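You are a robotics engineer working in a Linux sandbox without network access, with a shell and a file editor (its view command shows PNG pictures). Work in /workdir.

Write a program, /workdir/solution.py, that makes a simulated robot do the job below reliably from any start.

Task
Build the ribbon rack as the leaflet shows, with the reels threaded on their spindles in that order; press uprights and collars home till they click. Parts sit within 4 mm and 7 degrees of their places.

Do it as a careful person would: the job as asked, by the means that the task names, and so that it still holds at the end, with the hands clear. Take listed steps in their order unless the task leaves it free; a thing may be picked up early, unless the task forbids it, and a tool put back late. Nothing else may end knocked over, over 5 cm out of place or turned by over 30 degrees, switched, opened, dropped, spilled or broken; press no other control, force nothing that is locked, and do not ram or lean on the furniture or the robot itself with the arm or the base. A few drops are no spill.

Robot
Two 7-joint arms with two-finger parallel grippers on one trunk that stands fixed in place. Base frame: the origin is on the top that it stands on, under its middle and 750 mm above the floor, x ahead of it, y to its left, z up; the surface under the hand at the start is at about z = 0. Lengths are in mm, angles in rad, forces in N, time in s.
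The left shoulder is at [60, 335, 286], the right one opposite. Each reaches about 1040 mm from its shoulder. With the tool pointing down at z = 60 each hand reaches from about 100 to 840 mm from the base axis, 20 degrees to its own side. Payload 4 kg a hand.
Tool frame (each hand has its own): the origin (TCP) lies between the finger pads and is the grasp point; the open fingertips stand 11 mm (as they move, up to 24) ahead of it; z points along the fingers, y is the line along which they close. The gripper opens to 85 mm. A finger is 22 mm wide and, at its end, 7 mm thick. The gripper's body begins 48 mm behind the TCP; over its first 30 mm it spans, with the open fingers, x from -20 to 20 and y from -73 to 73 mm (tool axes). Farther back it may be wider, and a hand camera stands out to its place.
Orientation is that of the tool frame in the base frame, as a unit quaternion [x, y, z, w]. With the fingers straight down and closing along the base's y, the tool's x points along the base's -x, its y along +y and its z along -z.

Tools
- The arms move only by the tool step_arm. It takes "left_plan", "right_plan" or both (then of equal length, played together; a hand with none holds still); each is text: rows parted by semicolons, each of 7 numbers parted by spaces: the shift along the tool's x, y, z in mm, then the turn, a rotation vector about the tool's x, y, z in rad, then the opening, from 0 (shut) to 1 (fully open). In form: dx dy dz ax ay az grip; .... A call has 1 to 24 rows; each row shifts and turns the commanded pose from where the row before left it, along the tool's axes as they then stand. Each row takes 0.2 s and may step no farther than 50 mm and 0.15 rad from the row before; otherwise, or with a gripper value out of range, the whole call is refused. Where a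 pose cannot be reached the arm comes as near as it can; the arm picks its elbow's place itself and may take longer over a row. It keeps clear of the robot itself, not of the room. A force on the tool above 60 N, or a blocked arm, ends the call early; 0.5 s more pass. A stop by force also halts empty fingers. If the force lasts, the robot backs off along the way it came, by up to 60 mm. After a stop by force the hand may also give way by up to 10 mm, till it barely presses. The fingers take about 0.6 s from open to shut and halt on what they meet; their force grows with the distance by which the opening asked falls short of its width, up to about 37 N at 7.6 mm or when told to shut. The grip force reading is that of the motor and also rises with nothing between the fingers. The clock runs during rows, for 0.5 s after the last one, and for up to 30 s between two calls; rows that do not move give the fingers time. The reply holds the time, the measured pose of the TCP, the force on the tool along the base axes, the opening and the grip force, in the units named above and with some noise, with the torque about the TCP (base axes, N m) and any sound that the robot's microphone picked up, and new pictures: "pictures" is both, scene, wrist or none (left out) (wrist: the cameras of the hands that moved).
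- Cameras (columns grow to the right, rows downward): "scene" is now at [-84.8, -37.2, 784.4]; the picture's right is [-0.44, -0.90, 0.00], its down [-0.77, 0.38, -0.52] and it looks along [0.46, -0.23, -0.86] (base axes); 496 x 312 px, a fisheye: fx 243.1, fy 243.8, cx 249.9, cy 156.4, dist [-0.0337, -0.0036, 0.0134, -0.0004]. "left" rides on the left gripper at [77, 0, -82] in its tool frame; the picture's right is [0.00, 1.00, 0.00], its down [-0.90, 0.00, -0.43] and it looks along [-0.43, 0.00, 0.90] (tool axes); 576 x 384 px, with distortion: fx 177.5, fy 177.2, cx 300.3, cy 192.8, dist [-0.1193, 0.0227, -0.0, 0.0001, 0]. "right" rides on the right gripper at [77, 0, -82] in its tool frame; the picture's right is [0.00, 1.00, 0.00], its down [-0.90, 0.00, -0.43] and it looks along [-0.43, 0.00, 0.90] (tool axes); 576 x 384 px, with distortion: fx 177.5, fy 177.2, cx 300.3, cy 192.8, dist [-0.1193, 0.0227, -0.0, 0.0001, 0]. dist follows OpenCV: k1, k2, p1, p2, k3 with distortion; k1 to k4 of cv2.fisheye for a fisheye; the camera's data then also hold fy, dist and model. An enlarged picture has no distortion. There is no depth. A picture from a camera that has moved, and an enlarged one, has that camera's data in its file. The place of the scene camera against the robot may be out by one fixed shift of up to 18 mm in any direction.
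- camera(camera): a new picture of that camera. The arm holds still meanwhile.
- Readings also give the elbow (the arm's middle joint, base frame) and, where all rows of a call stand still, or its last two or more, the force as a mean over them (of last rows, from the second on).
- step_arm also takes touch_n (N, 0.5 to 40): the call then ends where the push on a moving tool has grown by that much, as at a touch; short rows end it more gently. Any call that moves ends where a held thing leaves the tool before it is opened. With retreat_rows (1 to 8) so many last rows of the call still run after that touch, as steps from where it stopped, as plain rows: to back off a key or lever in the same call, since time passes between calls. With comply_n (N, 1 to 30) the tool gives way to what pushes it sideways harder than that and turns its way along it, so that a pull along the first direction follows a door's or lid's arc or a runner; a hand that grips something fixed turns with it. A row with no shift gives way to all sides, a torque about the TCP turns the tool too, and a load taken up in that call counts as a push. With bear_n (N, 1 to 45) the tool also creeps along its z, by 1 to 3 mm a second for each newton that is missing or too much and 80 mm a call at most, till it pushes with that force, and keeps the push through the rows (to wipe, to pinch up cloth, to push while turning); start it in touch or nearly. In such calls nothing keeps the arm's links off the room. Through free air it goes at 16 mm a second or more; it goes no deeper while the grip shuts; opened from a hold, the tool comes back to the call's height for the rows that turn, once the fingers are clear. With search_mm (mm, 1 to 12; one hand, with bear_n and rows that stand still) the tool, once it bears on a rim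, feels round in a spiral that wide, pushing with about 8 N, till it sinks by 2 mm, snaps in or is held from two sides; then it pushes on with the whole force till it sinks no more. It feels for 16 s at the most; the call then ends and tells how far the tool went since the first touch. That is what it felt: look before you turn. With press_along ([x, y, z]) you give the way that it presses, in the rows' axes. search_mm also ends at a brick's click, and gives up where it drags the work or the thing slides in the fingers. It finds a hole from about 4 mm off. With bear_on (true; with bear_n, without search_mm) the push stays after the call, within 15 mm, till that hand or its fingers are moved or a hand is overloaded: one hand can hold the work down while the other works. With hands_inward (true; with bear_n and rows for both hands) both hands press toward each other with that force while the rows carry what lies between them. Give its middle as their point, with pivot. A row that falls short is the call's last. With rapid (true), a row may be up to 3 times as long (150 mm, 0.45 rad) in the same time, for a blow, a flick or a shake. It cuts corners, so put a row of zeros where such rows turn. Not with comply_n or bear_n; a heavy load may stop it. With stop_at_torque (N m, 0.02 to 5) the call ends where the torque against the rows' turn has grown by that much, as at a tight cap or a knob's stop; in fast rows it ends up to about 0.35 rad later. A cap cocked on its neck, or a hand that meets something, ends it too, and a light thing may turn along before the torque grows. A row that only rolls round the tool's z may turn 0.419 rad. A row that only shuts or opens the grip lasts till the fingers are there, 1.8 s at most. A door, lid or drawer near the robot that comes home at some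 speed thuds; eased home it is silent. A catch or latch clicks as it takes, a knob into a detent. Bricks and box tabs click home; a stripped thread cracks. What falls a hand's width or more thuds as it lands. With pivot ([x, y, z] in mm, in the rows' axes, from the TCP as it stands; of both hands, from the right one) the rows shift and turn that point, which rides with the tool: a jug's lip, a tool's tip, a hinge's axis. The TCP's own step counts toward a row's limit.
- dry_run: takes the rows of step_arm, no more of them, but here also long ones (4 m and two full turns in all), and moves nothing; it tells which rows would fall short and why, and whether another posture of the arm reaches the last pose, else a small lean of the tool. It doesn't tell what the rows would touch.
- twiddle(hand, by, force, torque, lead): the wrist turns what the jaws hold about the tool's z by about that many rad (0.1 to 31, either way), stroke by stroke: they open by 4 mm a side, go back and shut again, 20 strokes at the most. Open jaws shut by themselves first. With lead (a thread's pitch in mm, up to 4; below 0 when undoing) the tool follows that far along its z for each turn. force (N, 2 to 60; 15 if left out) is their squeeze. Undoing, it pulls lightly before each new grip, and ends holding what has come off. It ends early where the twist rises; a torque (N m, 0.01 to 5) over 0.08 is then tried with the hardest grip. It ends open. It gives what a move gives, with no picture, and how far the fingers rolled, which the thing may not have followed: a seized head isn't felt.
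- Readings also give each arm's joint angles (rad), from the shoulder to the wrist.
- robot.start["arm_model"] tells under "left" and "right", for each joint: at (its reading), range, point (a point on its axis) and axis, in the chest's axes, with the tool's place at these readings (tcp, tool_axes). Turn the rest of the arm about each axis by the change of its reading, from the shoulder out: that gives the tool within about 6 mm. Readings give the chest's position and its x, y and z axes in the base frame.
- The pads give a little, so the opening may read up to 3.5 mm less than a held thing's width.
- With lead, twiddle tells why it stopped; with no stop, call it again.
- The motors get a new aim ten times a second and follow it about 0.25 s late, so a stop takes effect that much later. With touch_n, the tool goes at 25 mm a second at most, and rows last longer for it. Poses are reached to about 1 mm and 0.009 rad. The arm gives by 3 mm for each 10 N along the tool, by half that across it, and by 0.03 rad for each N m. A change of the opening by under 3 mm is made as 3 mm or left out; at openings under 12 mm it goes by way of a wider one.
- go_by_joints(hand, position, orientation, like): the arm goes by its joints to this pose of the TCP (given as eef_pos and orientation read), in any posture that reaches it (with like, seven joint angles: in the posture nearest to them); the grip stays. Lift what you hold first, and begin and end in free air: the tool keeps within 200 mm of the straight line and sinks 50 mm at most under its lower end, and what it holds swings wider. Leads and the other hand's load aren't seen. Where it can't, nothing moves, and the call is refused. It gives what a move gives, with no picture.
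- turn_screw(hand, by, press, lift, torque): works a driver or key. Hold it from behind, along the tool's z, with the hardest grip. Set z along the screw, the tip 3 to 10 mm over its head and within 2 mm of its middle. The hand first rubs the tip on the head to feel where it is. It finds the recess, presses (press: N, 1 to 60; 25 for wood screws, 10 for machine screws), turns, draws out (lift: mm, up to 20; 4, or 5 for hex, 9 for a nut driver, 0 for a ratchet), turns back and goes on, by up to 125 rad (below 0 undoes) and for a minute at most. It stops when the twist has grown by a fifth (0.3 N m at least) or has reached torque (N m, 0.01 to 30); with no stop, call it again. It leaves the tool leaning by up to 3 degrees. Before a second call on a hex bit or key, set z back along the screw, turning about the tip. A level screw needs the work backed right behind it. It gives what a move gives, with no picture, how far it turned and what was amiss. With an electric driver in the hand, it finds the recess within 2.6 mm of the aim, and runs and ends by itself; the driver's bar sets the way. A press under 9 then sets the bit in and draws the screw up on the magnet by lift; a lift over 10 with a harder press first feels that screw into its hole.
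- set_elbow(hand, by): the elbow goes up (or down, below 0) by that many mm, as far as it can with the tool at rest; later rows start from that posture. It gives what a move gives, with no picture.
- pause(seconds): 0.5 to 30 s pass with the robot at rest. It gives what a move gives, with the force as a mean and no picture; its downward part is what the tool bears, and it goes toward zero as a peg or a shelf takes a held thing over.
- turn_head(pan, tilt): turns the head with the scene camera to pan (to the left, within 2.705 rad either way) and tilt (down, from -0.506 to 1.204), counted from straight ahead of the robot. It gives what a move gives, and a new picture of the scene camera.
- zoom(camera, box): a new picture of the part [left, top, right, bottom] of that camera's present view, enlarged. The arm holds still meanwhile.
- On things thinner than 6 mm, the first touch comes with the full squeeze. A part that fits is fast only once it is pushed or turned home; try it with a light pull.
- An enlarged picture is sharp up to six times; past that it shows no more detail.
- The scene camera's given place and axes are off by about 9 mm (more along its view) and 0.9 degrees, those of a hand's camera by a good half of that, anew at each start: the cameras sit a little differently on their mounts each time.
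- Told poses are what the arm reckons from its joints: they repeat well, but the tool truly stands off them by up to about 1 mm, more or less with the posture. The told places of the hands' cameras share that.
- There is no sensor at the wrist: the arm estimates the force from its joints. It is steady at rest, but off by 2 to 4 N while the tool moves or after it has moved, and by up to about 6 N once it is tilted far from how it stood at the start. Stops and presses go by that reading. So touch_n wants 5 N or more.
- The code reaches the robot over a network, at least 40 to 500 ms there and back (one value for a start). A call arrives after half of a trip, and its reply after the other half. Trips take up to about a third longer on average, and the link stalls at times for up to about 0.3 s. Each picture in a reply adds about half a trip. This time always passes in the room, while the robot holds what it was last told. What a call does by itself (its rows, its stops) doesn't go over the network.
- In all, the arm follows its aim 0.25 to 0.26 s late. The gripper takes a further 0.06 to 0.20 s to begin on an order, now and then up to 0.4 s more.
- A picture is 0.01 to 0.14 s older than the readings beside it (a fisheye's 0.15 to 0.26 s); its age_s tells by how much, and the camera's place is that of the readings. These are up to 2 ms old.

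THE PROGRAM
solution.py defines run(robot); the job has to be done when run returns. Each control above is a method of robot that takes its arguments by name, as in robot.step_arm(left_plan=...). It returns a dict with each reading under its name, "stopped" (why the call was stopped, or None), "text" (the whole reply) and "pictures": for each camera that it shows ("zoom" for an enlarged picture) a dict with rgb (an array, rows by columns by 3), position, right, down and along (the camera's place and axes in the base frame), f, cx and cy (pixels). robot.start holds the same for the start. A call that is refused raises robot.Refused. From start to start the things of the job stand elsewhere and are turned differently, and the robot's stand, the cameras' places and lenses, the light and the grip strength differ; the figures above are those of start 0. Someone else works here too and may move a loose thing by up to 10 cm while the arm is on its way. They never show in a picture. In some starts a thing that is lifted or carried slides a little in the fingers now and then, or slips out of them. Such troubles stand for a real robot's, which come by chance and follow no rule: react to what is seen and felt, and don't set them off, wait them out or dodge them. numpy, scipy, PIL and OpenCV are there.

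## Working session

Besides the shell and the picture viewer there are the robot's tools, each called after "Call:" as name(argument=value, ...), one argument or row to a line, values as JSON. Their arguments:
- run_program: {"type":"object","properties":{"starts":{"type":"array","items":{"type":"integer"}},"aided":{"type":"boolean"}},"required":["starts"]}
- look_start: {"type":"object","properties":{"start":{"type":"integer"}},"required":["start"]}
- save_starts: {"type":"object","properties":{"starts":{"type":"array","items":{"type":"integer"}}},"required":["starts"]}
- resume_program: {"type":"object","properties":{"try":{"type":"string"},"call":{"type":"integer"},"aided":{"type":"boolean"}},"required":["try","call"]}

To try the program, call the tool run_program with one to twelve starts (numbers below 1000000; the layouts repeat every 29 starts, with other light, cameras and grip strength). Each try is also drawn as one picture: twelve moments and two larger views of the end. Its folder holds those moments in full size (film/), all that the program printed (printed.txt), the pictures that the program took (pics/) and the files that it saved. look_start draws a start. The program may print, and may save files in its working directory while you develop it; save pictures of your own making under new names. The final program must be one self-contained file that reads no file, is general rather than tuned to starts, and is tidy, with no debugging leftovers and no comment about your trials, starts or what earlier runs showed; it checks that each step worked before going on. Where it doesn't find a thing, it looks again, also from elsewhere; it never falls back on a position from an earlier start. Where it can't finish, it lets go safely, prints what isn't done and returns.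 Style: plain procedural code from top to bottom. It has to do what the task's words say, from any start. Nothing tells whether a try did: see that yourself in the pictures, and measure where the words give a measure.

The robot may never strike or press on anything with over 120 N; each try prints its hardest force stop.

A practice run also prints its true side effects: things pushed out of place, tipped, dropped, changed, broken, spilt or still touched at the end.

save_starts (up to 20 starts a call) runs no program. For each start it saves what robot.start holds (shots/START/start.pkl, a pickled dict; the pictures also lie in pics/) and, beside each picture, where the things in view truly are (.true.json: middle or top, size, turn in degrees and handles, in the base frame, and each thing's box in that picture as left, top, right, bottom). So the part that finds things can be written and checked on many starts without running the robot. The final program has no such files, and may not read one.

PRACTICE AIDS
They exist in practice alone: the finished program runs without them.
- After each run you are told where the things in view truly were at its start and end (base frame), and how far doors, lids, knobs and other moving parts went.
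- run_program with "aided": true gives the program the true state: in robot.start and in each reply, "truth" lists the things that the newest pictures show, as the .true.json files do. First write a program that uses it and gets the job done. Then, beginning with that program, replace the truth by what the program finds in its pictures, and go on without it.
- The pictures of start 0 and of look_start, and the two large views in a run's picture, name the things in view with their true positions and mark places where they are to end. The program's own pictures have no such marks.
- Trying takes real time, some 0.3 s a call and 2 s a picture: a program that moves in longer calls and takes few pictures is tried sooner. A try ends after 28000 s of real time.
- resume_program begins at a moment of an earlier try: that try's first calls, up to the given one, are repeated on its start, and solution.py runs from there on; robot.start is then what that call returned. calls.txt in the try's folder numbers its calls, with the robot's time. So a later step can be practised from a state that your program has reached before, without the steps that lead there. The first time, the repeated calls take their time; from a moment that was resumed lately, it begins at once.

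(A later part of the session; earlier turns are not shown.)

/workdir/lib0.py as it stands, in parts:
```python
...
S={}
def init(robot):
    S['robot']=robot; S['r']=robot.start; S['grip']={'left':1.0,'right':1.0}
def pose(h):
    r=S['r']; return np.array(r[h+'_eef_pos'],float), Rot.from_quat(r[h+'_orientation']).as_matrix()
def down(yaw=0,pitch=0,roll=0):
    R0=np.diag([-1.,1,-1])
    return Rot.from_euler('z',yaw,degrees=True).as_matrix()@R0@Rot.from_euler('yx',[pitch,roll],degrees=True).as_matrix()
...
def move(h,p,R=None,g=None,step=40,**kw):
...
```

View /tmp/m.png

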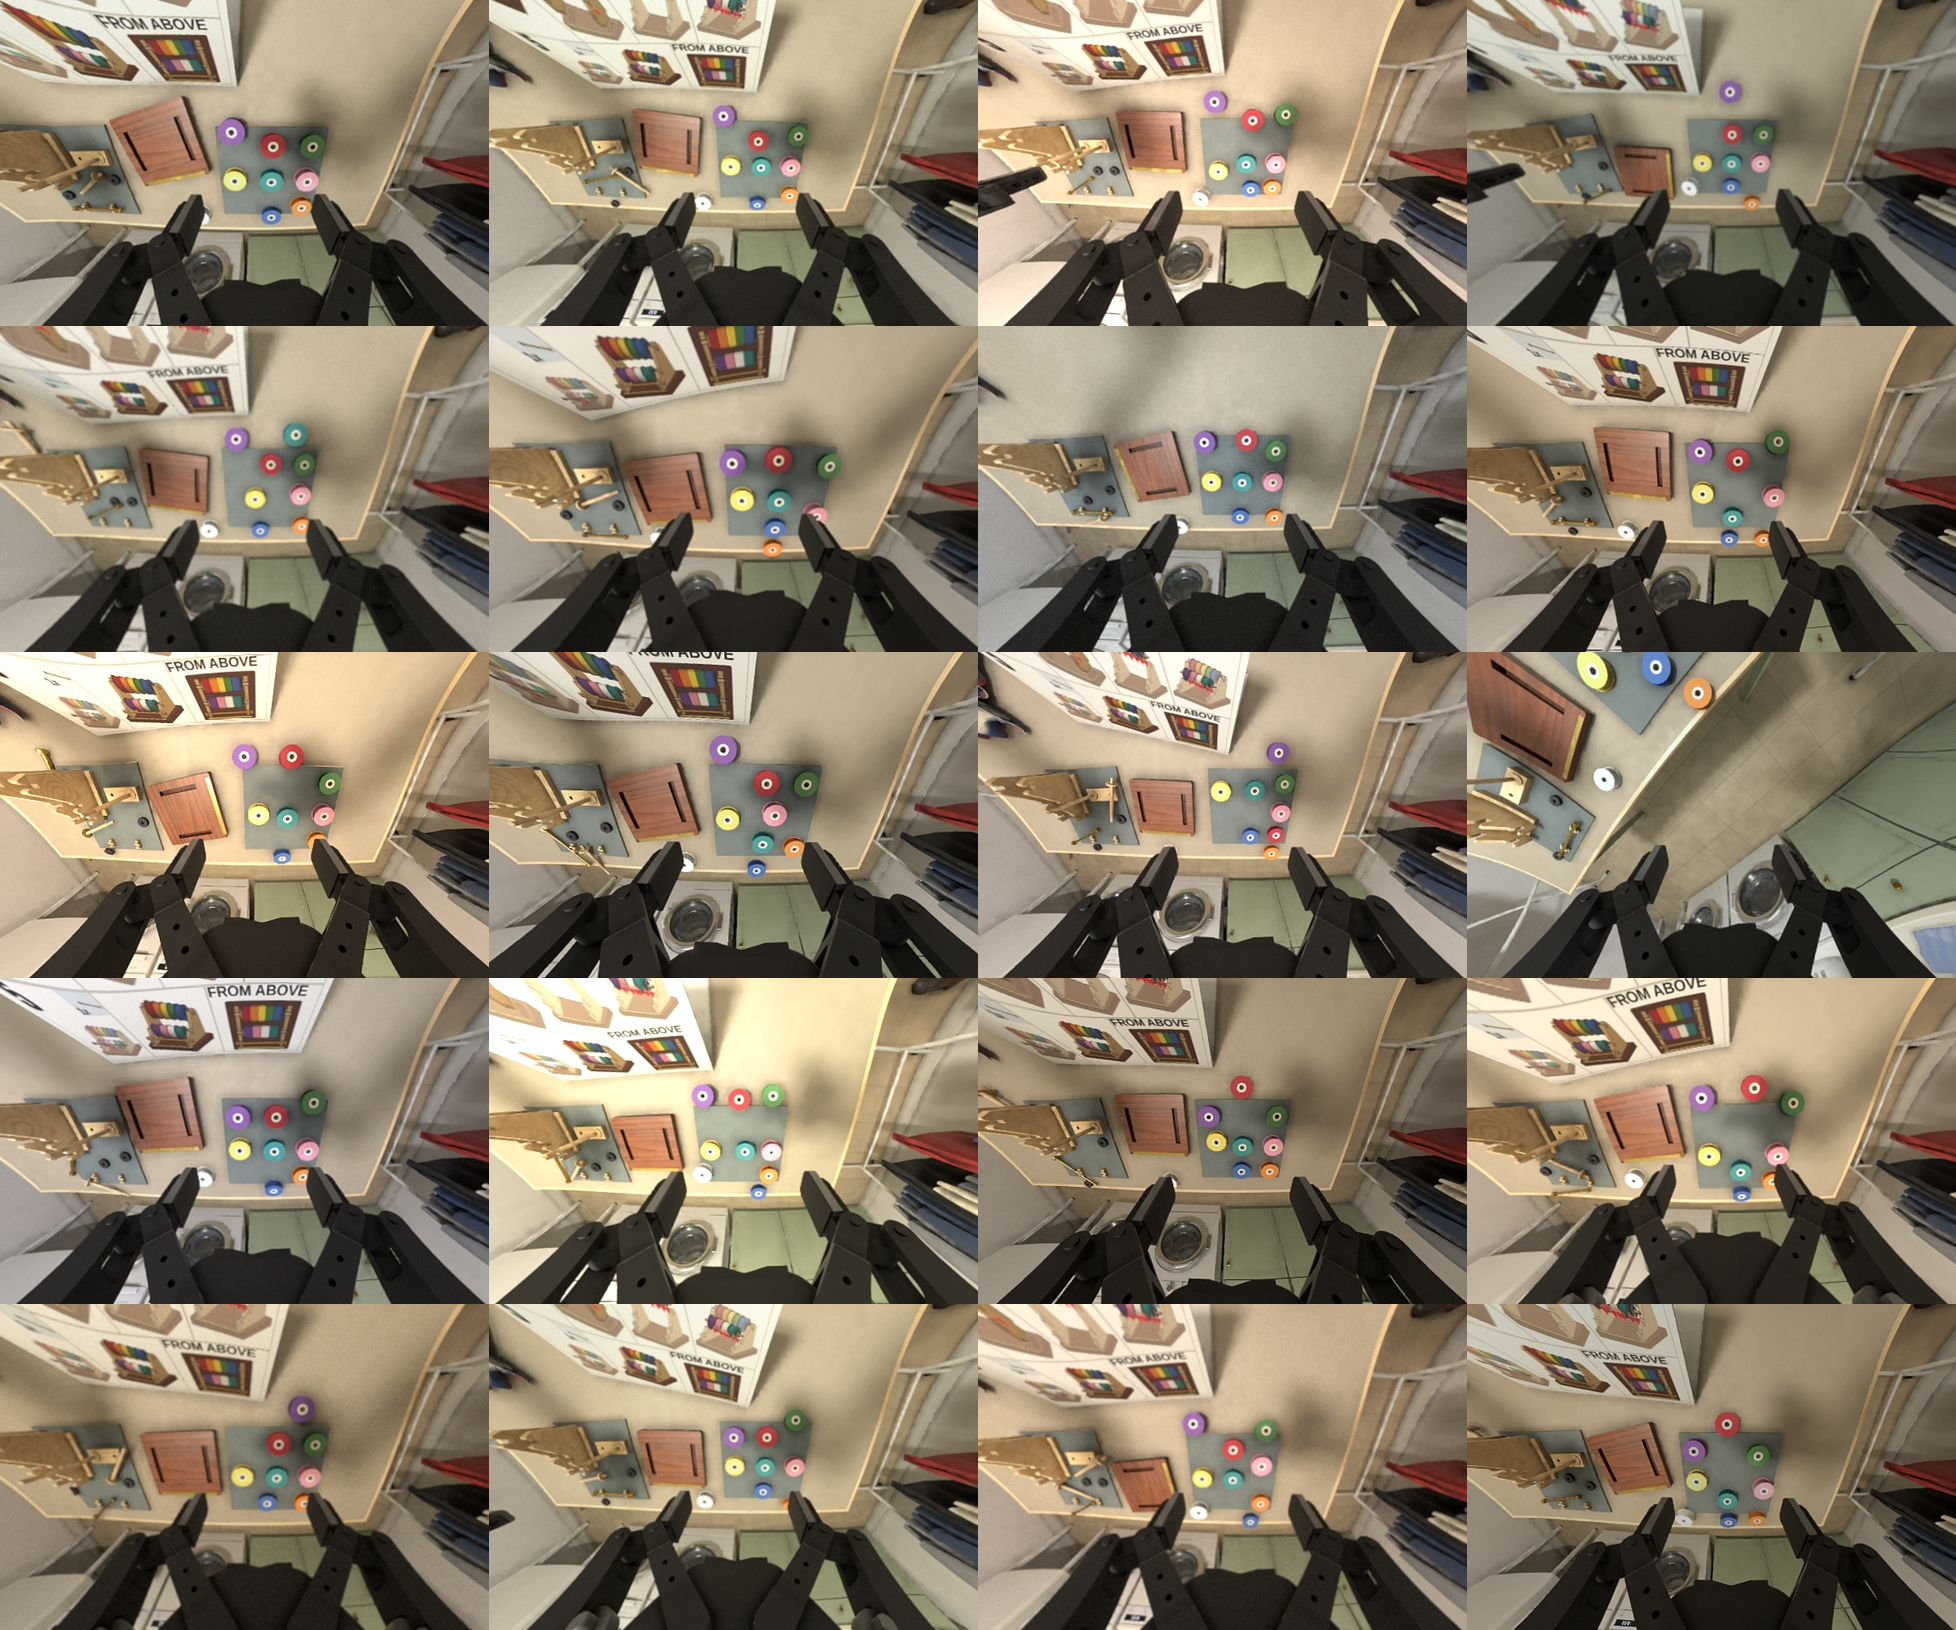

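View /tmp/m2.png

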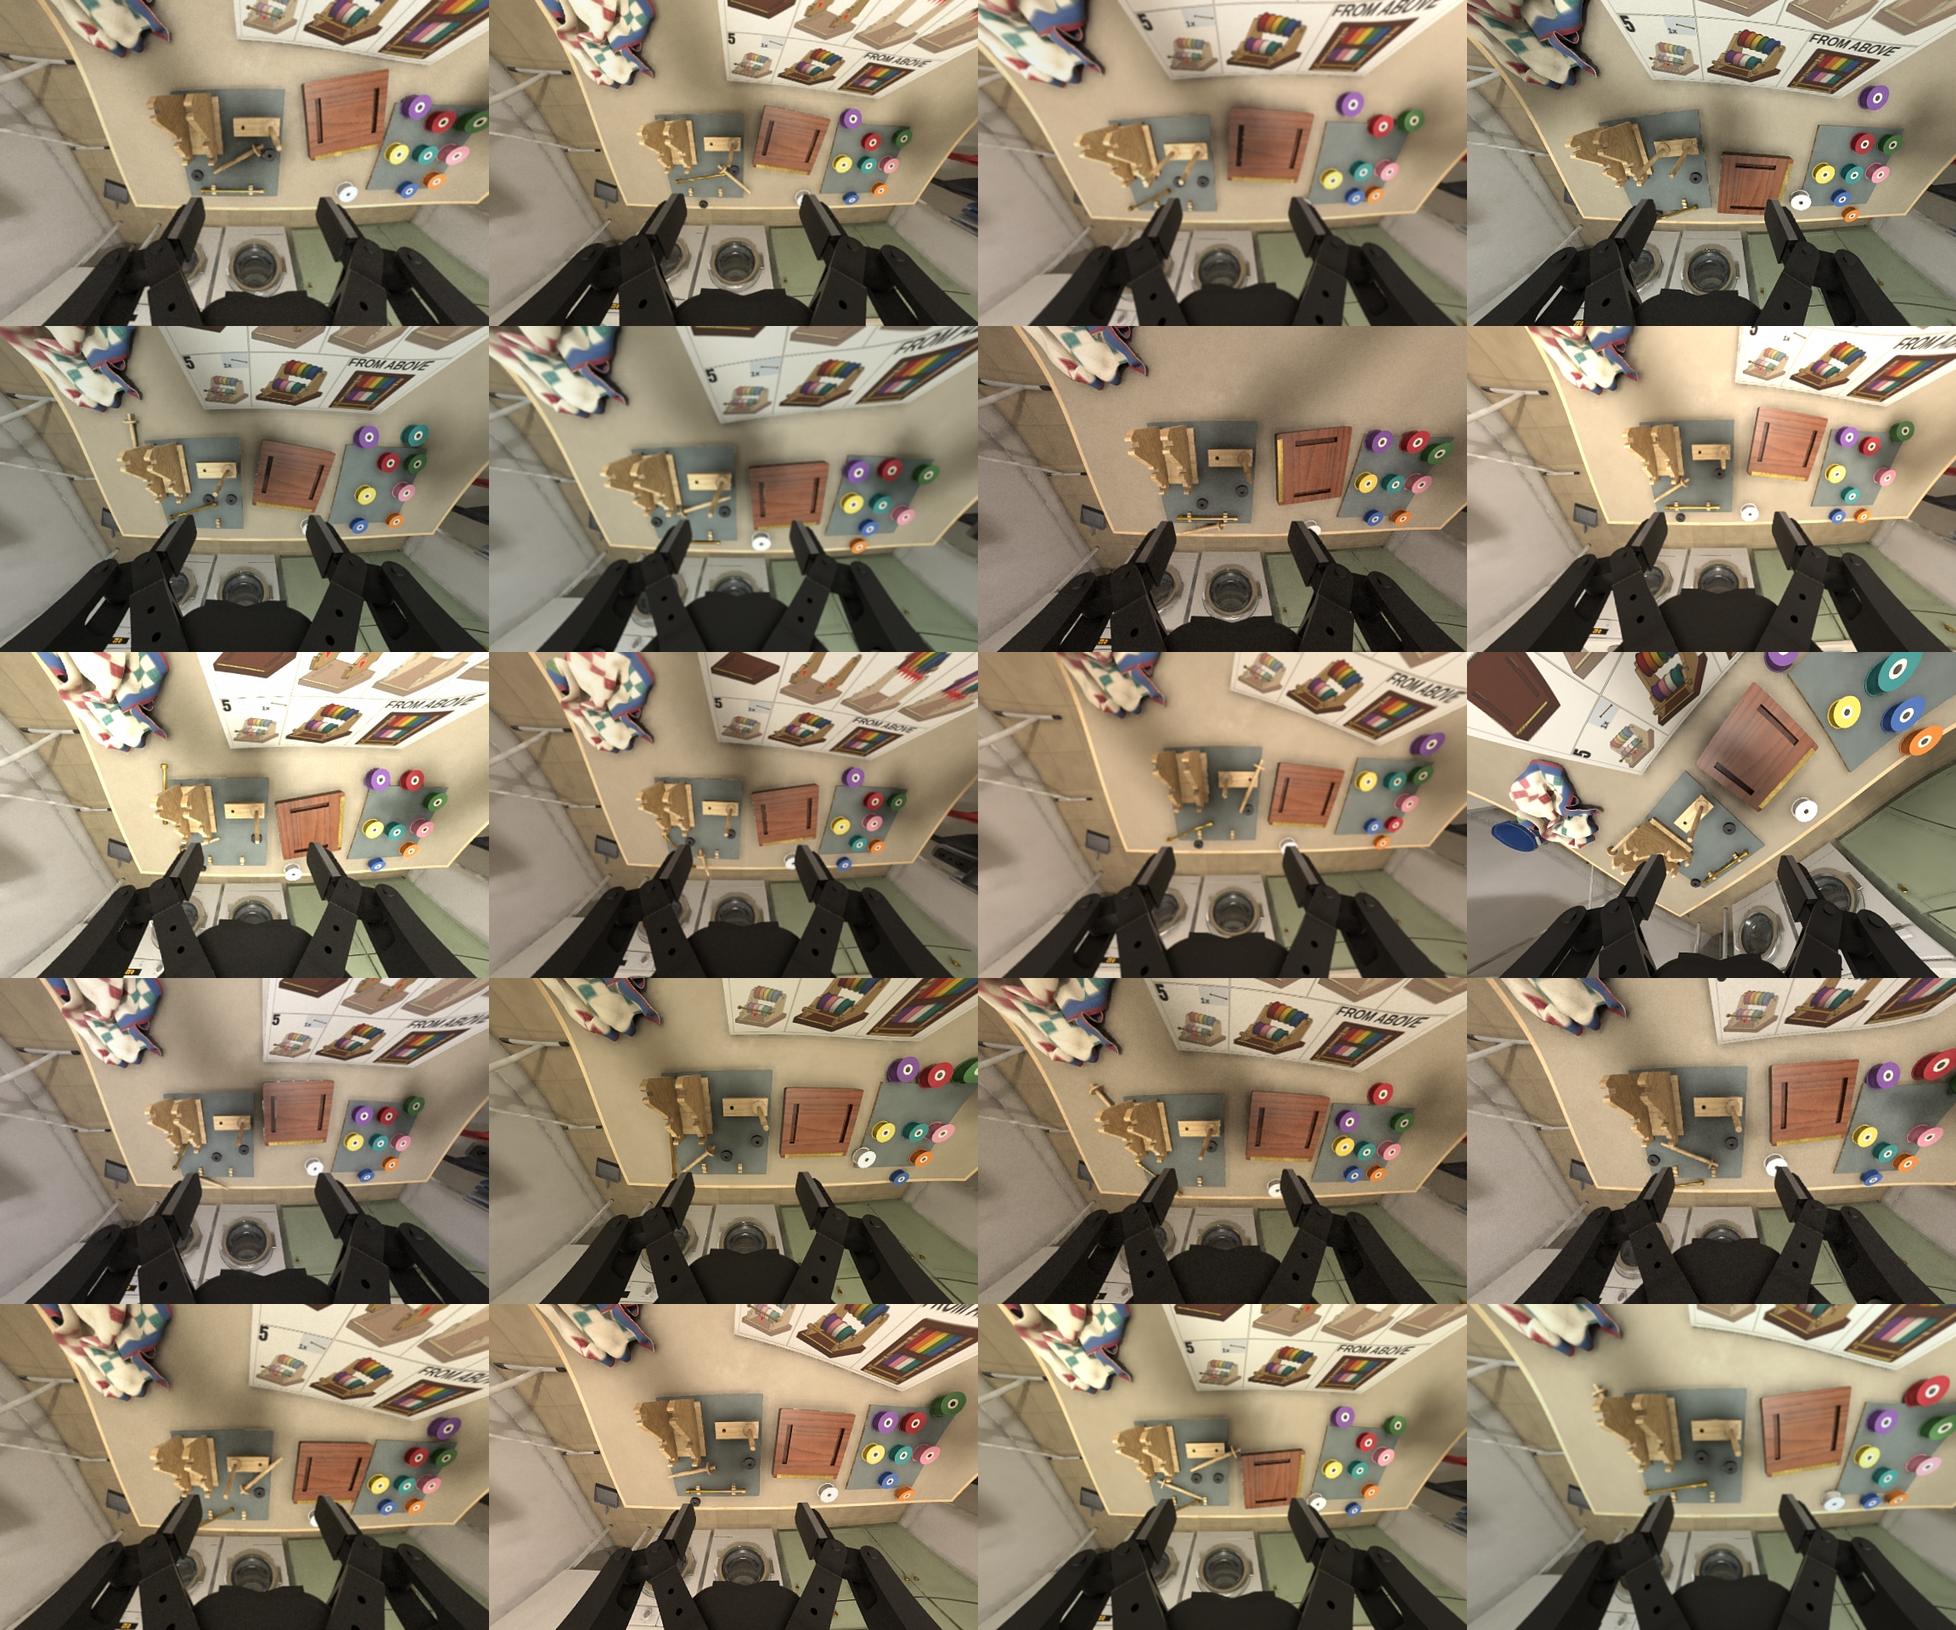

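```bash
cd /workdir; cat >> lib0.py <<'E'
import cv2
CAM={}
SHOTS=[]
def camproj(h,P):
    c=S['robot'].start['pictures'][h]
    p0=np.array(S['robot'].start[h+'_eef_pos']);R0=Rot.from_quat(S['robot'].start[h+'_orientation']).as_matrix()
    t=R0.T@(c['position']-p0); C=R0.T@np.array([c['right'],c['down'],c['along']]).T
    p,R=pose(h)
    X=(np.atleast_2d(P)-(p+R@t))@(R@C)
    x=X[:,:2]/X[:,2:]; r2=(x**2).sum(1,keepdims=True); k=c['dist']
    x=x*(1+k[0]*r2+k[1]*r2**2)
    return x*[c['f'],c['fy']]+[c['cx'],c['cy']], X[:,2]
def shot(h,P,rad,tag=''):
    uv,d=camproj(h,P); u,v=uv[0]; w=max(48,177*rad/d[0]*1.5)
    r=S['robot'].zoom(camera=h,box=[int(max(0,u-w)),int(max(0,v-w/1.5)),int(min(576,u+w)),int(min(384,v+w/1.5))])
    pic=dict(r['pictures']['zoom']); pic['tool']=pose(h); pic['tag']=tag; pic['hand']=h; pic['width']=S['r'][h+'_gripper_width']; pic['q']=S['r'][h+'_joint angles']
    SHOTS.append(pic); return r
def aim(h,P,dist,yaw,pitch,off=0):
    R=down(yaw,pitch); a=np.radians(25.5-off)
    cam=np.array(P)-dist*(R@np.array([-np.sin(a),0,np.cos(a)]))
    return move(h,cam-R@np.array([77,0,-82.]),R)
E
cat > ex.py <<'E'
def run(robot):
    init(robot)
    move('left',[400,450,330],down(30))
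    B=[455,-42,24]; U=[483,-375,70]; T=[480,-245,60]
    def many(*L):
        for P,rad,tag in L: shot('right',P,rad,tag)
    move('right',[520,-60,200],down(0)); many((B,120,'base'),([540,124,28],40,'reel'),(T,90,'stand'))
    move('right',[440,-40,230],down(-45)); many((B,120,'base'),([540,124,28],40,'reel'))
    move('right',[455,-100,180],down(-90)); many((B,120,'base'),(T,90,'stand'),(U,100,'up'))
    move('right',[480,-40,230],down(-135,10)); many((B,120,'base'),(T,90,'stand'),(U,100,'up'))
    move('right',[450,-40,200],down(-180)); many((B,120,'base'),([540,124,28],40,'reel'),(T,90,'stand'))
    move('right',[500,-150,240],down(-100,0,15)); many((B,120,'base'),(T,90,'stand'),(U,100,'up'))
    move('right',[560,-330,200],down(0)); many((U,100,'up'),([608,-401,13],30,'collar'),([570,-222,13],30,'collar'),([561,-292,19],70,'spindle'),([650,-310,24],70,'bar'),(T,90,'stand'))
    move('right',[690,-320,120],down(0)); many(([608,-401,13],25,'collar'),([570,-222,13],25,'collar'),([561,-292,19],60,'spindle'),([650,-310,24],65,'bar'))
    move('right',[690,-320,150],down(-90)); many(([608,-401,13],25,'collar'),([561,-292,19],60,'spindle'),([650,-310,24],70,'bar'),(U,100,'up'))
    move('right',[480,-560,200],down(-90)); many((U,100,'up'))
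    move('right',[480,-600,150],down(-180)); many((U,100,'up'))
    move('right',[480,-560,150],down(-270)); many((U,100,'up'))
    pickle.dump(SHOTS,open('shots.pkl','wb'))
E
cat lib0.py ex.py > solution.py
```

```text
(no output)
```

Call:
run_program(
  starts=[0],
)

```text
start 0: the program ran to its end; ended at 50 s after 47 calls; force stops 0; side effects: none; picture: runs/007_start0/film.png
truly, at the start (base frame, mm): ribbon rack base middle [455.0, -42.0, 12.0], turned 103.0 degrees; reel spindle middle [561.0, -292.0, 19.0], turned 32.0 degrees; narrow ribbon reel middle [454.0, 210.0, 18.0], turned 90.0 degrees; narrow ribbon reel middle [626.0, 296.0, 18.0], turned 90.0 degrees; narrow ribbon reel middle [540.0, 124.0, 18.0], turned 90.0 degrees; narrow ribbon reel middle [454.0, 296.0, 18.0], turned 90.0 degrees; narrow ribbon reel middle [658.0, 217.0, 18.0], turned 83.0 degrees; reel spindle middle [480.0, -215.0, 84.0], turned 90.0 degrees; wide ribbon reel middle [422.0, 124.0, 21.0], turned 167.0 degrees; wide ribbon reel middle [540.0, 296.0, 21.0], turned 90.0 degrees; wide ribbon reel middle [664.0, 16.0, 13.0], turned 145.0 degrees; wide ribbon reel middle [540.0, 210.0, 21.0], turned 90.0 degrees; guide bar middle [650.0, -310.0, 24.0], turned 90.0 degrees; rack upright middle [483.0, -405.0, 69.0], turned 90.0 degrees; rack upright middle [483.0, -345.0, 69.0], turned 90.0 degrees; spindle collar middle [608.0, -401.0, 13.0], turned -90.0 degrees
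truly, at the end (base frame, mm): ribbon rack base middle [455.0, -42.0, 12.0], turned 103.0 degrees; reel spindle middle [561.0, -292.0, 19.0], turned 32.0 degrees; narrow ribbon reel middle [454.0, 210.0, 18.0], turned 90.0 degrees; narrow ribbon reel middle [626.0, 296.0, 18.0], turned 90.0 degrees; narrow ribbon reel middle [540.0, 124.0, 18.0], turned 90.0 degrees; narrow ribbon reel middle [454.0, 296.0, 18.0], turned 90.0 degrees; narrow ribbon reel middle [658.0, 217.0, 18.0], turned 83.0 degrees; reel spindle middle [480.0, -215.0, 84.0], turned 90.0 degrees; wide ribbon reel middle [422.0, 124.0, 21.0], turned 167.0 degrees; wide ribbon reel middle [540.0, 296.0, 21.0], turned 90.0 degrees; wide ribbon reel middle [664.0, 16.0, 13.0], turned 145.0 degrees; wide ribbon reel middle [540.0, 210.0, 21.0], turned 90.0 degrees; guide bar middle [650.0, -310.0, 24.0], turned 90.0 degrees; rack upright middle [483.0, -405.0, 69.0], turned 90.0 degrees; rack upright middle [483.0, -345.0, 69.0], turned 90.0 degrees; spindle collar middle [608.0, -401.0, 13.0], turned -90.0 degrees
left at [399.8 450.3 330. ] err [-0.2  0.3  0. ] [-0.003  0.005  0.003] F [2.1, 0.8, -0.6] j [-0.656, 0.148, -0.367, 1.635, 0.052, 1.374, 2.897] t 2.4
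right at [520.4 -61.2 201. ] err [ 0.4 -1.2  1. ] [0. 0. 0.] F [-0.3, -0.9, 0.8] j [0.044, 0.817, -0.979, 1.323, 0.67, 1.342, 2.126] t 5.1
right at [440.4 -38.7 228.3] err [ 0.4  1.3 -1.7] [-0.001 -0.002 -0.   ] F [-0.6, -1.6, 0.8] j [0.145, 0.616, -0.855, 1.485, 0.478, 1.257, 1.299] t 9.2
right at [ 454.9 -100.3  180. ] err [-0.1 -0.3  0. ] [-0.001  0.004 -0.003] F [-0.9, -0.9, -0.5] j [0.113, 0.565, -0.63, 1.648, 0.37, 1.058, 0.712] t 12.0
right at [479.3 -39.6 230.8] err [-0.7  0.4  0.8] [ 0.006 -0.005 -0.002] F [-1.4, -1.8, 0.1] j [0.274, 0.464, -0.457, 1.583, 0.216, 0.965, 0.005] t 15.2
right at [449.6 -40.6 198.7] err [-0.4 -0.6 -1.3] [-0.004  0.002  0.002] F [-0.4, -1.9, 2.0] j [0.489, 0.531, -0.232, 1.525, 0.133, 1.107, -0.749] t 18.5
right at [ 500.8 -150.2  241.1] err [ 0.8 -0.2  1.1] [ 0.003  0.003 -0.001] F [-1.0, -0.4, 0.4] j [-0.014, 0.7, -0.625, 1.222, 0.213, 1.531, 0.834] t 22.7
right at [ 560.3 -329.3  200.4] err [0.3 0.7 0.4] [-0.004 -0.004  0.008] F [-0.3, -1.2, 1.3] j [-0.557, 0.777, -1.049, 1.457, 0.688, 1.3, 2.599] t 27.5
right at [ 689.4 -321.1  120.9] err [-0.6 -1.1  0.9] [-0.002 -0.002 -0.002] F [-0.4, -0.7, 0.8] j [-0.314, 1.082, -0.906, 0.988, 0.789, 1.372, 2.719] t 32.4
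right at [ 690.7 -319.2  148.5] err [ 0.7  0.8 -1.5] [0.003 0.006 0.003] F [-0.6, -1.9, 0.4] j [-0.22, 0.984, -0.632, 0.934, 0.524, 1.361, 1.288] t 38.0
right at [ 478.7 -559.3  199.9] err [-1.3  0.7 -0.1] [ 0.001 -0.004 -0.003] F [0.0, -1.8, 1.7] j [-0.965, 0.614, -0.752, 1.545, 0.442, 1.157, 1.691] t 42.3
right at [ 480.6 -600.1  149.7] err [ 0.6 -0.1 -0.3] [-0.002  0.004 -0.006] F [0.7, -1.1, 1.7] j [-0.763, 0.628, -0.309, 1.545, 0.216, 1.004, 0.387] t 45.9
right at [ 479.4 -561.1  149. ] err [-0.6 -1.1 -1. ] [ 0.    -0.006  0.003] F [-1.2, -1.4, 0.6] j [-0.45, 0.557, 0.089, 1.641, -0.061, 0.941, -1.005] t 49.5
```

```bash
cd /workdir; ls runs/ runs/007_start0
```

```text
runs/:
002_start1
003_start0
004_start0
005_start0
006_start0
007_start0

runs/007_start0:
calls.txt
film
film.png
pics
printed.txt
shots.pkl
solution.py
```

```bash
cd /workdir; cat > showshots.py <<'E'
import pickle,sys,numpy as np,cv2
sh=pickle.load(open(sys.argv[1],'rb')); cols=int(sys.argv[2]); sc=float(sys.argv[3])
idx=eval(sys.argv[4]) if len(sys.argv)>4 else range(len(sh))
ims=[]
for i in idx:
    im=np.ascontiguousarray(sh[i]['rgb']); im=cv2.resize(im,(int(576*sc),int(384*sc)),interpolation=cv2.INTER_AREA if sc<1 else cv2.INTER_CUBIC)
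    cv2.putText(im,f"{i} {sh[i].get('tag','')} f{sh[i]['f']:.0f}",(3,15),0,0.5,(0,255,255),1); ims.append(im)
while len(ims)%cols: ims.append(ims[0]*0)
M=np.vstack([np.hstack(ims[i:i+cols]) for i in range(0,len(ims),cols)])
cv2.imwrite('/tmp/m.png',M[...,::-1])
E
python3 showshots.py runs/007_start0/shots.pkl 6 0.55
```

```text
(no output)
```

View /tmp/m.png

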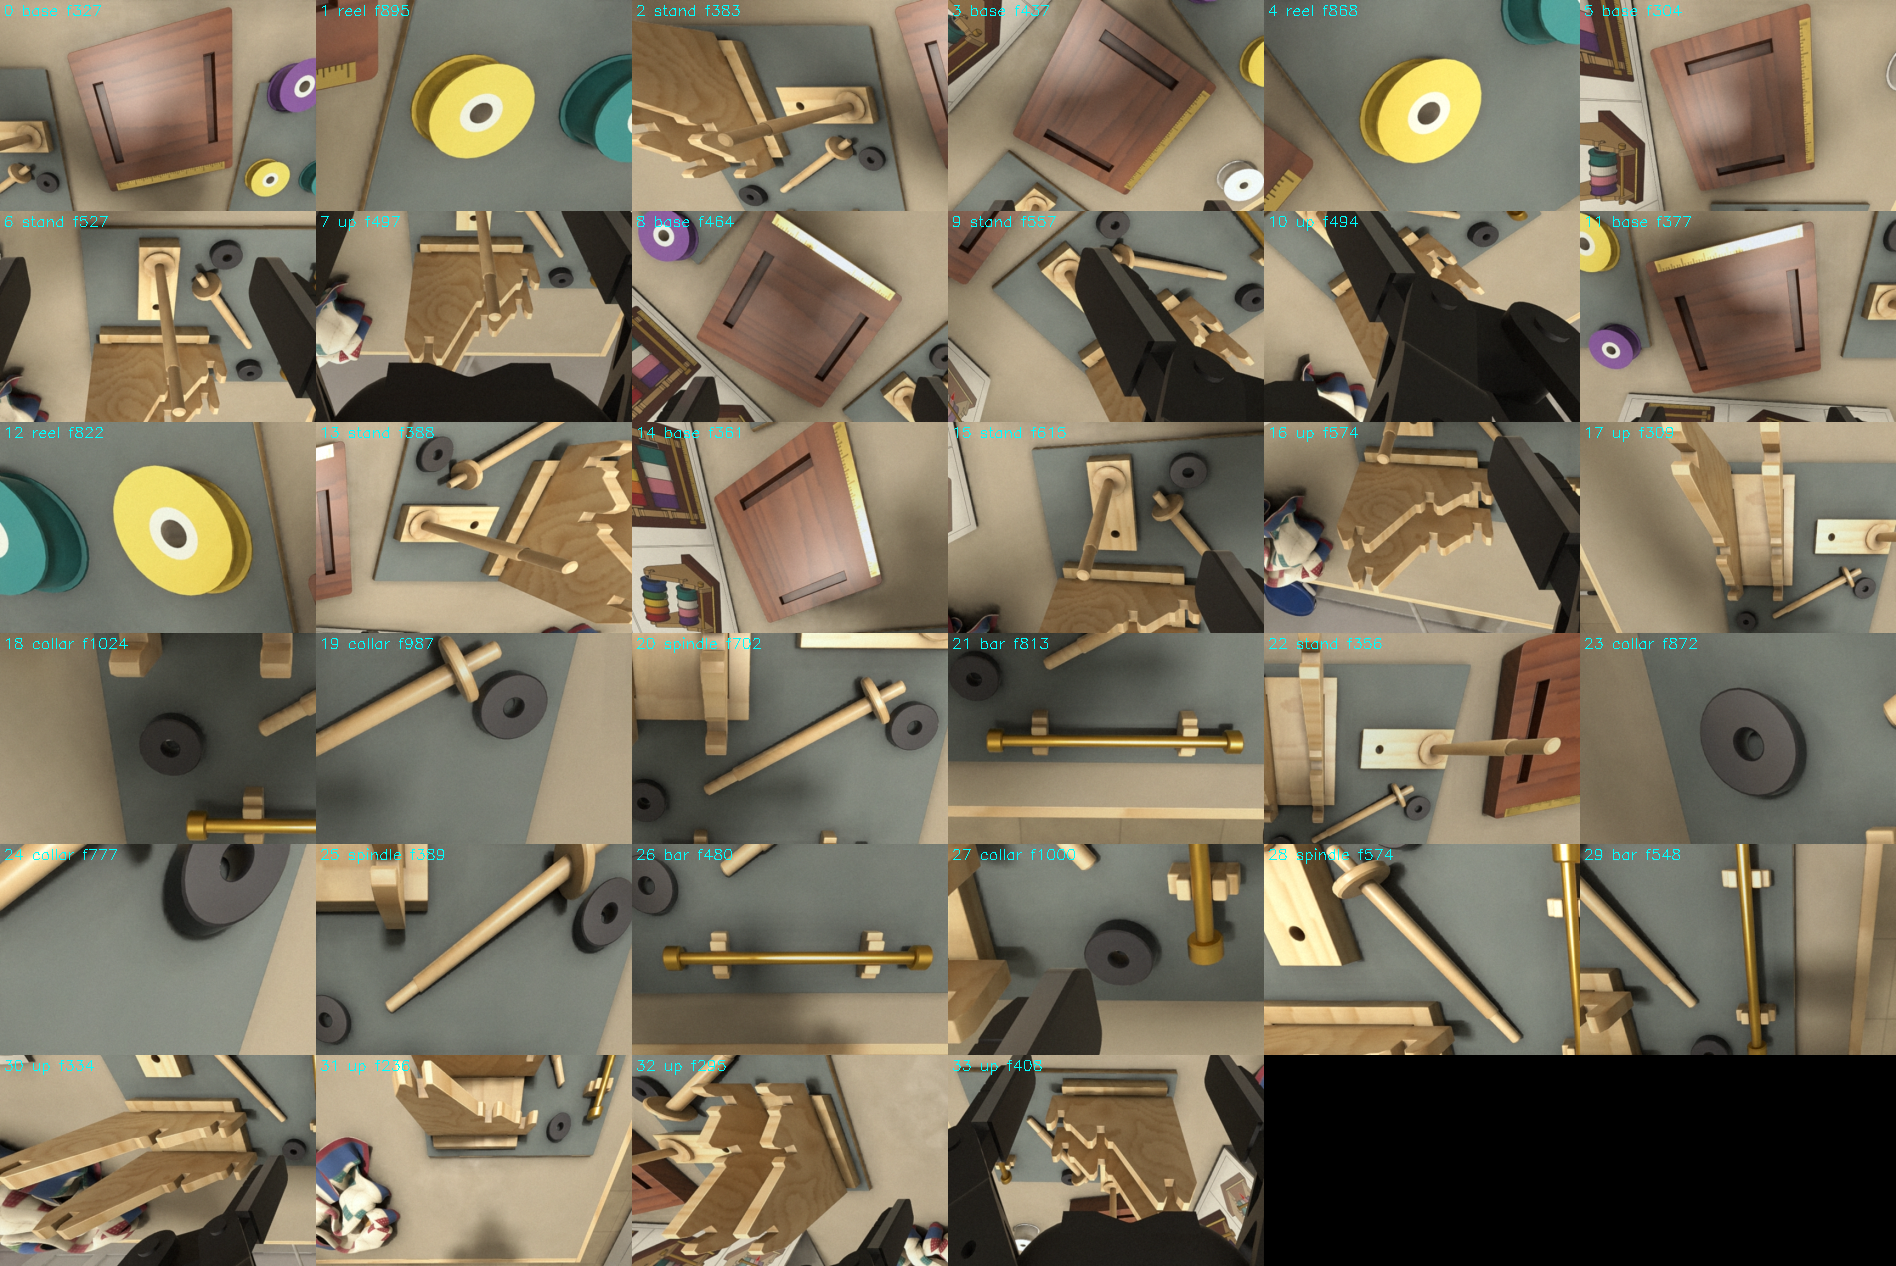

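```bash
cd /workdir; cat > meas.py <<'E'
import pickle,numpy as np,cv2
from scipy.spatial.transform import Rotation as Rot
def load(f,cal=np.zeros(6)):
    sh=pickle.load(open(f,'rb'))
    for s in sh:
        s['R0']=Rot.from_matrix(np.array([s['right'],s['down'],s['along']]).T).as_matrix(); s['c0']=np.array(s['position'],float)
        setcal(s,cal)
    return sh
def setcal(s,cal):
    s['R']=s['R0']@Rot.from_rotvec(cal[3:]).as_matrix(); s['c']=s['c0']+s['R0']@cal[:3]
def proj(s,P):
    X=(P-s['c'])@s['R']; return X[...,:2]/X[...,2:]*s['f']+[s['cx'],s['cy']]
def rect(s,o,a,b,ra,rb,res=4,grid=10):
    A=np.arange(ra[0],ra[1],1/res);B=np.arange(rb[1],rb[0],-1/res)
    P=np.array(o,float)+A[None,:,None]*np.array(a)+B[:,None,None]*np.array(b)
    uv=proj(s,P).astype('f4'); im=cv2.remap(s['rgb'],uv[...,0],uv[...,1],cv2.INTER_CUBIC)
    if grid:
        o=im.copy()
        for x in range(int(np.ceil(ra[0]/grid))*grid,int(ra[1]),grid):
            u=int(round((x-ra[0])*res)); cv2.line(o,(u,0),(u,9999),(0,255,255),1); cv2.putText(im,str(x),(u-10,12),0,.35,(255,255,0))
        for y in range(int(np.ceil(rb[0]/grid))*grid,int(rb[1]),grid):
            v=int(round((rb[1]-y)*res)); cv2.line(o,(0,v),(9999,v),(0,255,255),1); cv2.putText(im,str(y),(0,v+3),0,.35,(255,255,0))
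        im=cv2.addWeighted(im,.8,o,.2,0)
    return im
def save(ims,cols=1,name='/tmp/m.png'):
    h=max(i.shape[0] for i in ims);w=max(i.shape[1] for i in ims)
    ims=[np.pad(i,((0,h-i.shape[0]),(0,w-i.shape[1]),(0,0))) for i in ims]
    while len(ims)%cols: ims.append(ims[0]*0)
    cv2.imwrite(name,np.vstack([np.hstack(ims[i:i+cols]) for i in range(0,len(ims),cols)])[...,::-1])
E
python3 - <<'E'
from meas import *
sh=load('runs/007_start0/shots.pkl')
y=np.radians(103);a=[np.cos(y),np.sin(y),0];b=[-np.sin(y),np.cos(y),0]
save([rect(sh[i],[455,-42,24],a,b,(-105,105),(-100,100),4) for i in (0,11)],2)
print(cv2.__version__)
import scipy;print(scipy.__version__,np.__version__)
E
```

```text
4.12.0
1.16.1 2.3.5
```

View /tmp/m.png

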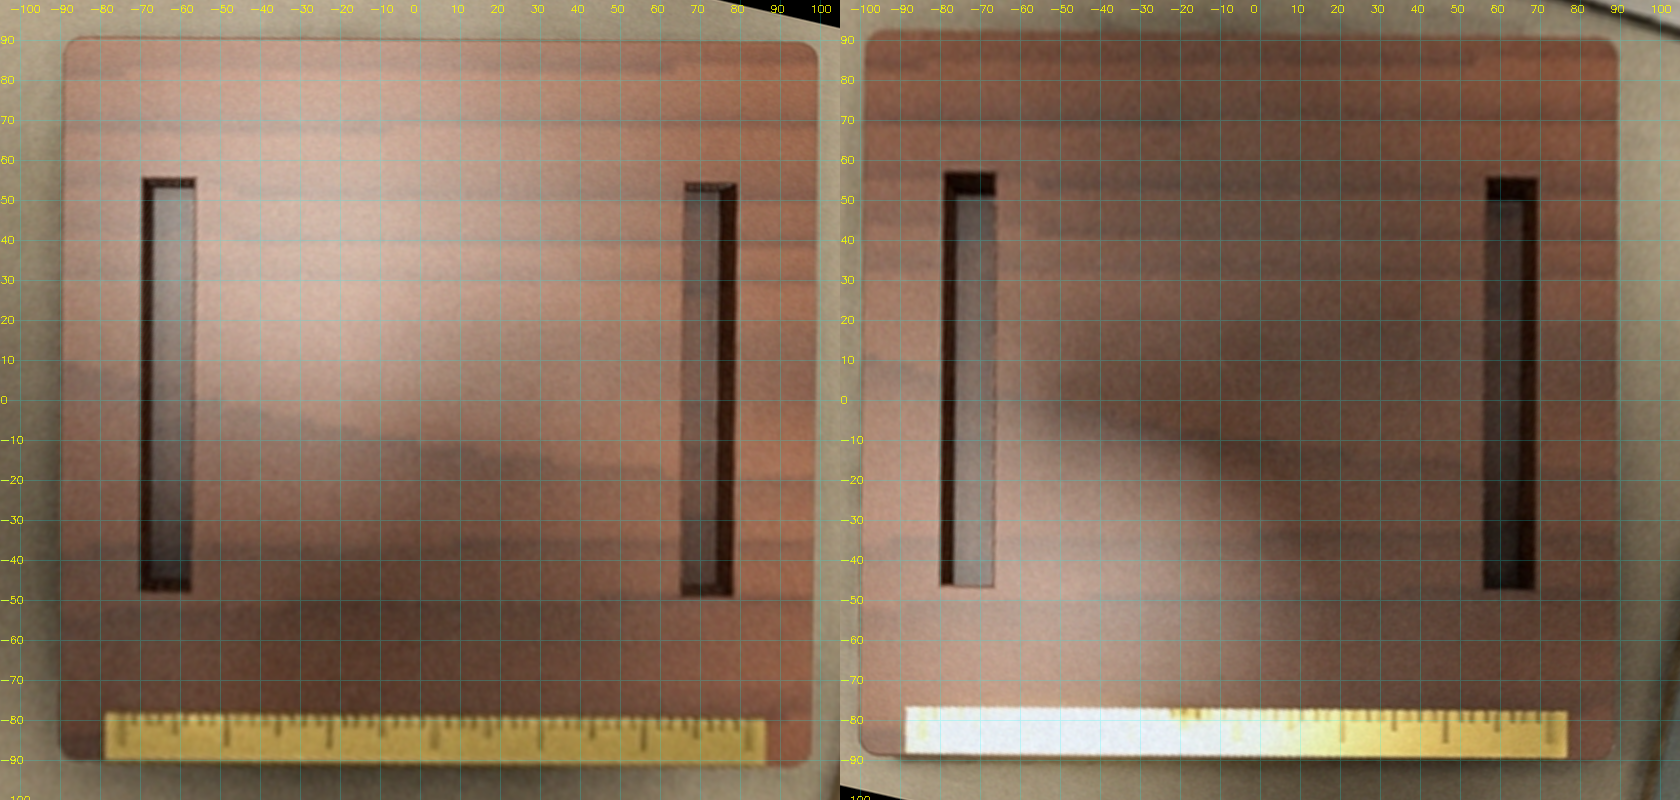

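```bash
cd /workdir; cat >> meas.py <<'E'
from scipy.optimize import least_squares
def seg(a,b,n,m=0.06):
    a=np.array(a,float);b=np.array(b,float);t=np.linspace(m,1-m,n)[:,None]
    return a+(b-a)*t, np.tile((b-a)/np.linalg.norm(b-a),(n,1))
def circ(r,z,n=40,c=(0,0)):
    t=np.arange(n)*2*np.pi/n
    return np.c_[c[0]+r*np.cos(t),c[1]+r*np.sin(t),0*t+z],np.c_[-np.sin(t),np.cos(t),0*t]
def cat(L): return np.vstack([l[0] for l in L]),np.vstack([l[1] for l in L])
def rectedges(x0,x1,y0,y1,z,nx,ny,m=0.06):
    return [seg([x0,y0,z],[x1,y0,z],nx,m),seg([x0,y1,z],[x1,y1,z],nx,m),seg([x0,y0,z],[x0,y1,z],ny,m),seg([x1,y0,z],[x1,y1,z],ny,m)]
def search(s,P,T,reach):
    if 'g' not in s: s['g']=cv2.GaussianBlur(s['rgb'].astype('f4'),(0,0),0.8)
    uv=proj(s,P); t=proj(s,P+0.1*T)-uv; t/=np.linalg.norm(t,axis=1,keepdims=True)+1e-9; n=np.c_[-t[:,1],t[:,0]]
    o=np.arange(-reach-1.5,reach+1.6,0.5)
    q=(uv[:,None,None]+o[None,:,None,None]*n[:,None,None]+np.array([-2,-1,0,1,2])[None,None,:,None]*t[:,None,None]).astype('f4')
    pr=cv2.remap(s['g'],q[...,0].reshape(len(P),-1),q[...,1].reshape(len(P),-1),cv2.INTER_LINEAR,borderMode=cv2.BORDER_REPLICATE).reshape(len(P),len(o),5,3).mean(2)
    g=np.linalg.norm(pr[:,2:]-pr[:,:-2],axis=2); o=o[1:-1]
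    pk=(g[:,1:-1]>=g[:,:-2])&(g[:,1:-1]>g[:,2:])
    sc=np.where(pk,np.sqrt(g[:,1:-1])*np.exp(-0.5*(o[1:-1]/(reach*0.8))**2),0); k=sc.argmax(1)+1; i=np.arange(len(P))
    a,b,c=g[i,k-1],g[i,k],g[i,k+1]; d=o[k]+0.25*(a-c)/(a-2*b+c-1e-9)
    ok=(sc.max(1)>0)&(b>3)&(uv[:,0]>4)&(uv[:,0]<s['rgb'].shape[1]-4)&(uv[:,1]>4)&(uv[:,1]<s['rgb'].shape[0]-4)
    return uv+np.where(ok,d,0)[:,None]*n,n,ok*np.minimum(1,b/12)
def fit(views,model,p,free,reaches=(12,8,5,3,2,2),prior=None):
    """model(p,s)->P,T,vis ; p dict with optional c0..c5"""
    p=dict(p)
    def ap(x):
        q=dict(p); q.update(zip(free,x)); cal=np.array([q['c%d'%i] for i in range(6)])*[1,1,1,.001,.001,.001]
        for s in views: setcal(s,cal)
        return q
    for reach in reaches:
        x0=np.array([p[k] for k in free],float); q=ap(x0); obs=[]
        for s in views:
            P,T,vis=model(q,s); uv,n,w=search(s,P,T,reach); obs.append((uv,n,w*vis))
        def res(x):
            q=ap(x); out=[((proj(s,model(q,s)[0])-uv)*n).sum(1)*w for s,(uv,n,w) in zip(views,obs)]
            return np.concatenate(out+[(x-x0)*0.05])
        r=least_squares(res,x0,loss='cauchy',f_scale=max(0.4,reach/5),max_nfev=8); p=ap(r.x)
    k=0;st=[]
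    for uv,n,w in obs:
        e=r.fun[k:k+len(w)];k+=len(w); st.append(round(float(np.median(np.abs(e[w>.5]))),2) if (w>.5).any() else None)
    print({k:round(float(p[k]),2) for k in free},'med px',st)
    return p
def draw(views,model,p,cols=3,sc=1):
    ims=[]
    for s in views:
        im=cv2.resize(s['rgb'],None,fx=sc,fy=sc,interpolation=cv2.INTER_CUBIC);P,T,vis=model(p,s)
        for (u,v) in (proj(s,P)[np.ones(len(P),bool)&(vis>0)]+.5)*sc-.5:
            if abs(u)<9999 and abs(v)<9999: cv2.circle(im,(int(u*16),int(v*16)),12,(0,255,0),-1,cv2.LINE_AA,4)
        ims.append(im)
    save(ims,cols)
def Rz(d): return Rot.from_euler('z',d,degrees=True).as_matrix()
E
cat > m1.py <<'E'
from meas import *
sh=load('runs/007_start0/shots.pkl')
def model(p,s):
    if s['tag']=='reel':
        P,T=cat([circ(p['rr'],p['rz']),circ(p['rh'],p['rz'],24),circ(p['ri'],p['rz'],20)])
        return P+[p['rx'],p['ry'],0],T,1
    L=rectedges(-p['W'],p['W'],-p['D'],p['D'],p['z'],20,20)
    for sg in(-1,1): L+=rectedges(sg*p['sx']-p['sw']/2,sg*p['sx']+p['sw']/2,p['s0'],p['s1'],p['z'],4,20,.15)
    L+=rectedges(-p['rw'],p['rw'],-p['D'],p['r1'],p['z']+.3,12,3,.15)[1:]
    P,T=cat(L);R=Rz(p['yaw'])
    return P@R.T+[p['x'],p['y'],0],T@R.T,1
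p=dict(W=92,D=88.3,z=24,sx=66.5,sw=13,s0=-46,s1=55,rw=81,r1=-76.5,x=455,y=-42,yaw=102.6,rr=27,rh=12,ri=6.5,rz=28,rx=540,ry=124,c0=0,c1=0,c2=0,c3=0,c4=0,c5=0)
C=['c%d'%i for i in range(6)]
V=[sh[i] for i in (0,3,5,8,11,14)]
p=fit(V,model,p,['x','y','yaw']+C,(16,12,8,5,3))
V+=[sh[i] for i in (1,4,12)]
p=fit(V,model,p,['rx','ry','rz','rh','ri'],(12,8,5,3))
p=fit(V,model,p,[k for k in p],(4,3,2,2))
p['z']=24
p=fit(V,model,p,[k for k in p if k!='z'],(4,3,2,2))
draw(V,model,p)
E
python3 m1.py
```

```text
{'x': 455.58, 'y': -42.56, 'yaw': 102.38, 'c0': -5.68, 'c1': -1.54, 'c2': 5.02, 'c3': -0.54, 'c4': 2.68, 'c5': 4.25} med px [0.45, 0.39, 0.44, 0.78, 0.39, 0.51]
{'rx': 540.65, 'ry': 123.97, 'rz': 29.8, 'rh': 11.06, 'ri': 5.88} med px [0.45, 0.38, 0.44, 0.79, 0.39, 0.51, 0.35, 0.49, 2.5]
{'W': 91.86, 'D': 88.18, 'z': 24.39, 'sx': 65.78, 'sw': 13.21, 's0': -47.3, 's1': 53.61, 'rw': 80.23, 'r1': -76.8, 'x': 455.08, 'y': -42.79, 'yaw': 102.43, 'rr': 26.99, 'rh': 11.0, 'ri': 5.86, 'rz': 28.25, 'rx': 540.39, 'ry': 123.46, 'c0': -3.26, 'c1': -2.29, 'c2': 5.98, 'c3': -2.77, 'c4': -4.81, 'c5': 0.39} med px [0.14, 0.31, 0.16, 0.22, 0.23, 0.2, 0.12, 0.12, 0.13]
{'W': 91.88, 'D': 88.2, 'sx': 65.8, 'sw': 13.21, 's0': -47.33, 's1': 53.61, 'rw': 80.25, 'r1': -76.81, 'x': 455.06, 'y': -42.79, 'yaw': 102.42, 'rr': 26.99, 'rh': 11.0, 'ri': 5.86, 'rz': 27.93, 'rx': 540.42, 'ry': 123.45, 'c0': -3.24, 'c1': -2.45, 'c2': 6.28, 'c3': -2.81, 'c4': -4.87, 'c5': 0.52} med px [0.14, 0.3, 0.16, 0.24, 0.23, 0.21, 0.09, 0.11, 0.12]
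```

```bash
cd /workdir; python3 - <<'E'
from meas import *
cal=np.array([-3.24,-2.45,6.28,-.00281,-.00487,.00052])
sh=load('runs/007_start0/shots.pkl',cal)
a=[-1,0,0];b=[0,0,1]
save([rect(sh[16],[483,-339,0],a,b,(-85,85),(0,140),5),rect(sh[33],[483,-411,0],a,b,(-85,85),(0,140),5),rect(sh[17],[483,-310,20],[0,1,0],a,(-150,140),(-100,100),3),rect(sh[20],[561,-292,19],[np.cos(.56+1.57),np.sin(.56+1.57),0],[-np.sin(.56+1.57),np.cos(.56+1.57),0],(-85,85),(-40,40),5)],2)
E
```

```text
(no output)
```

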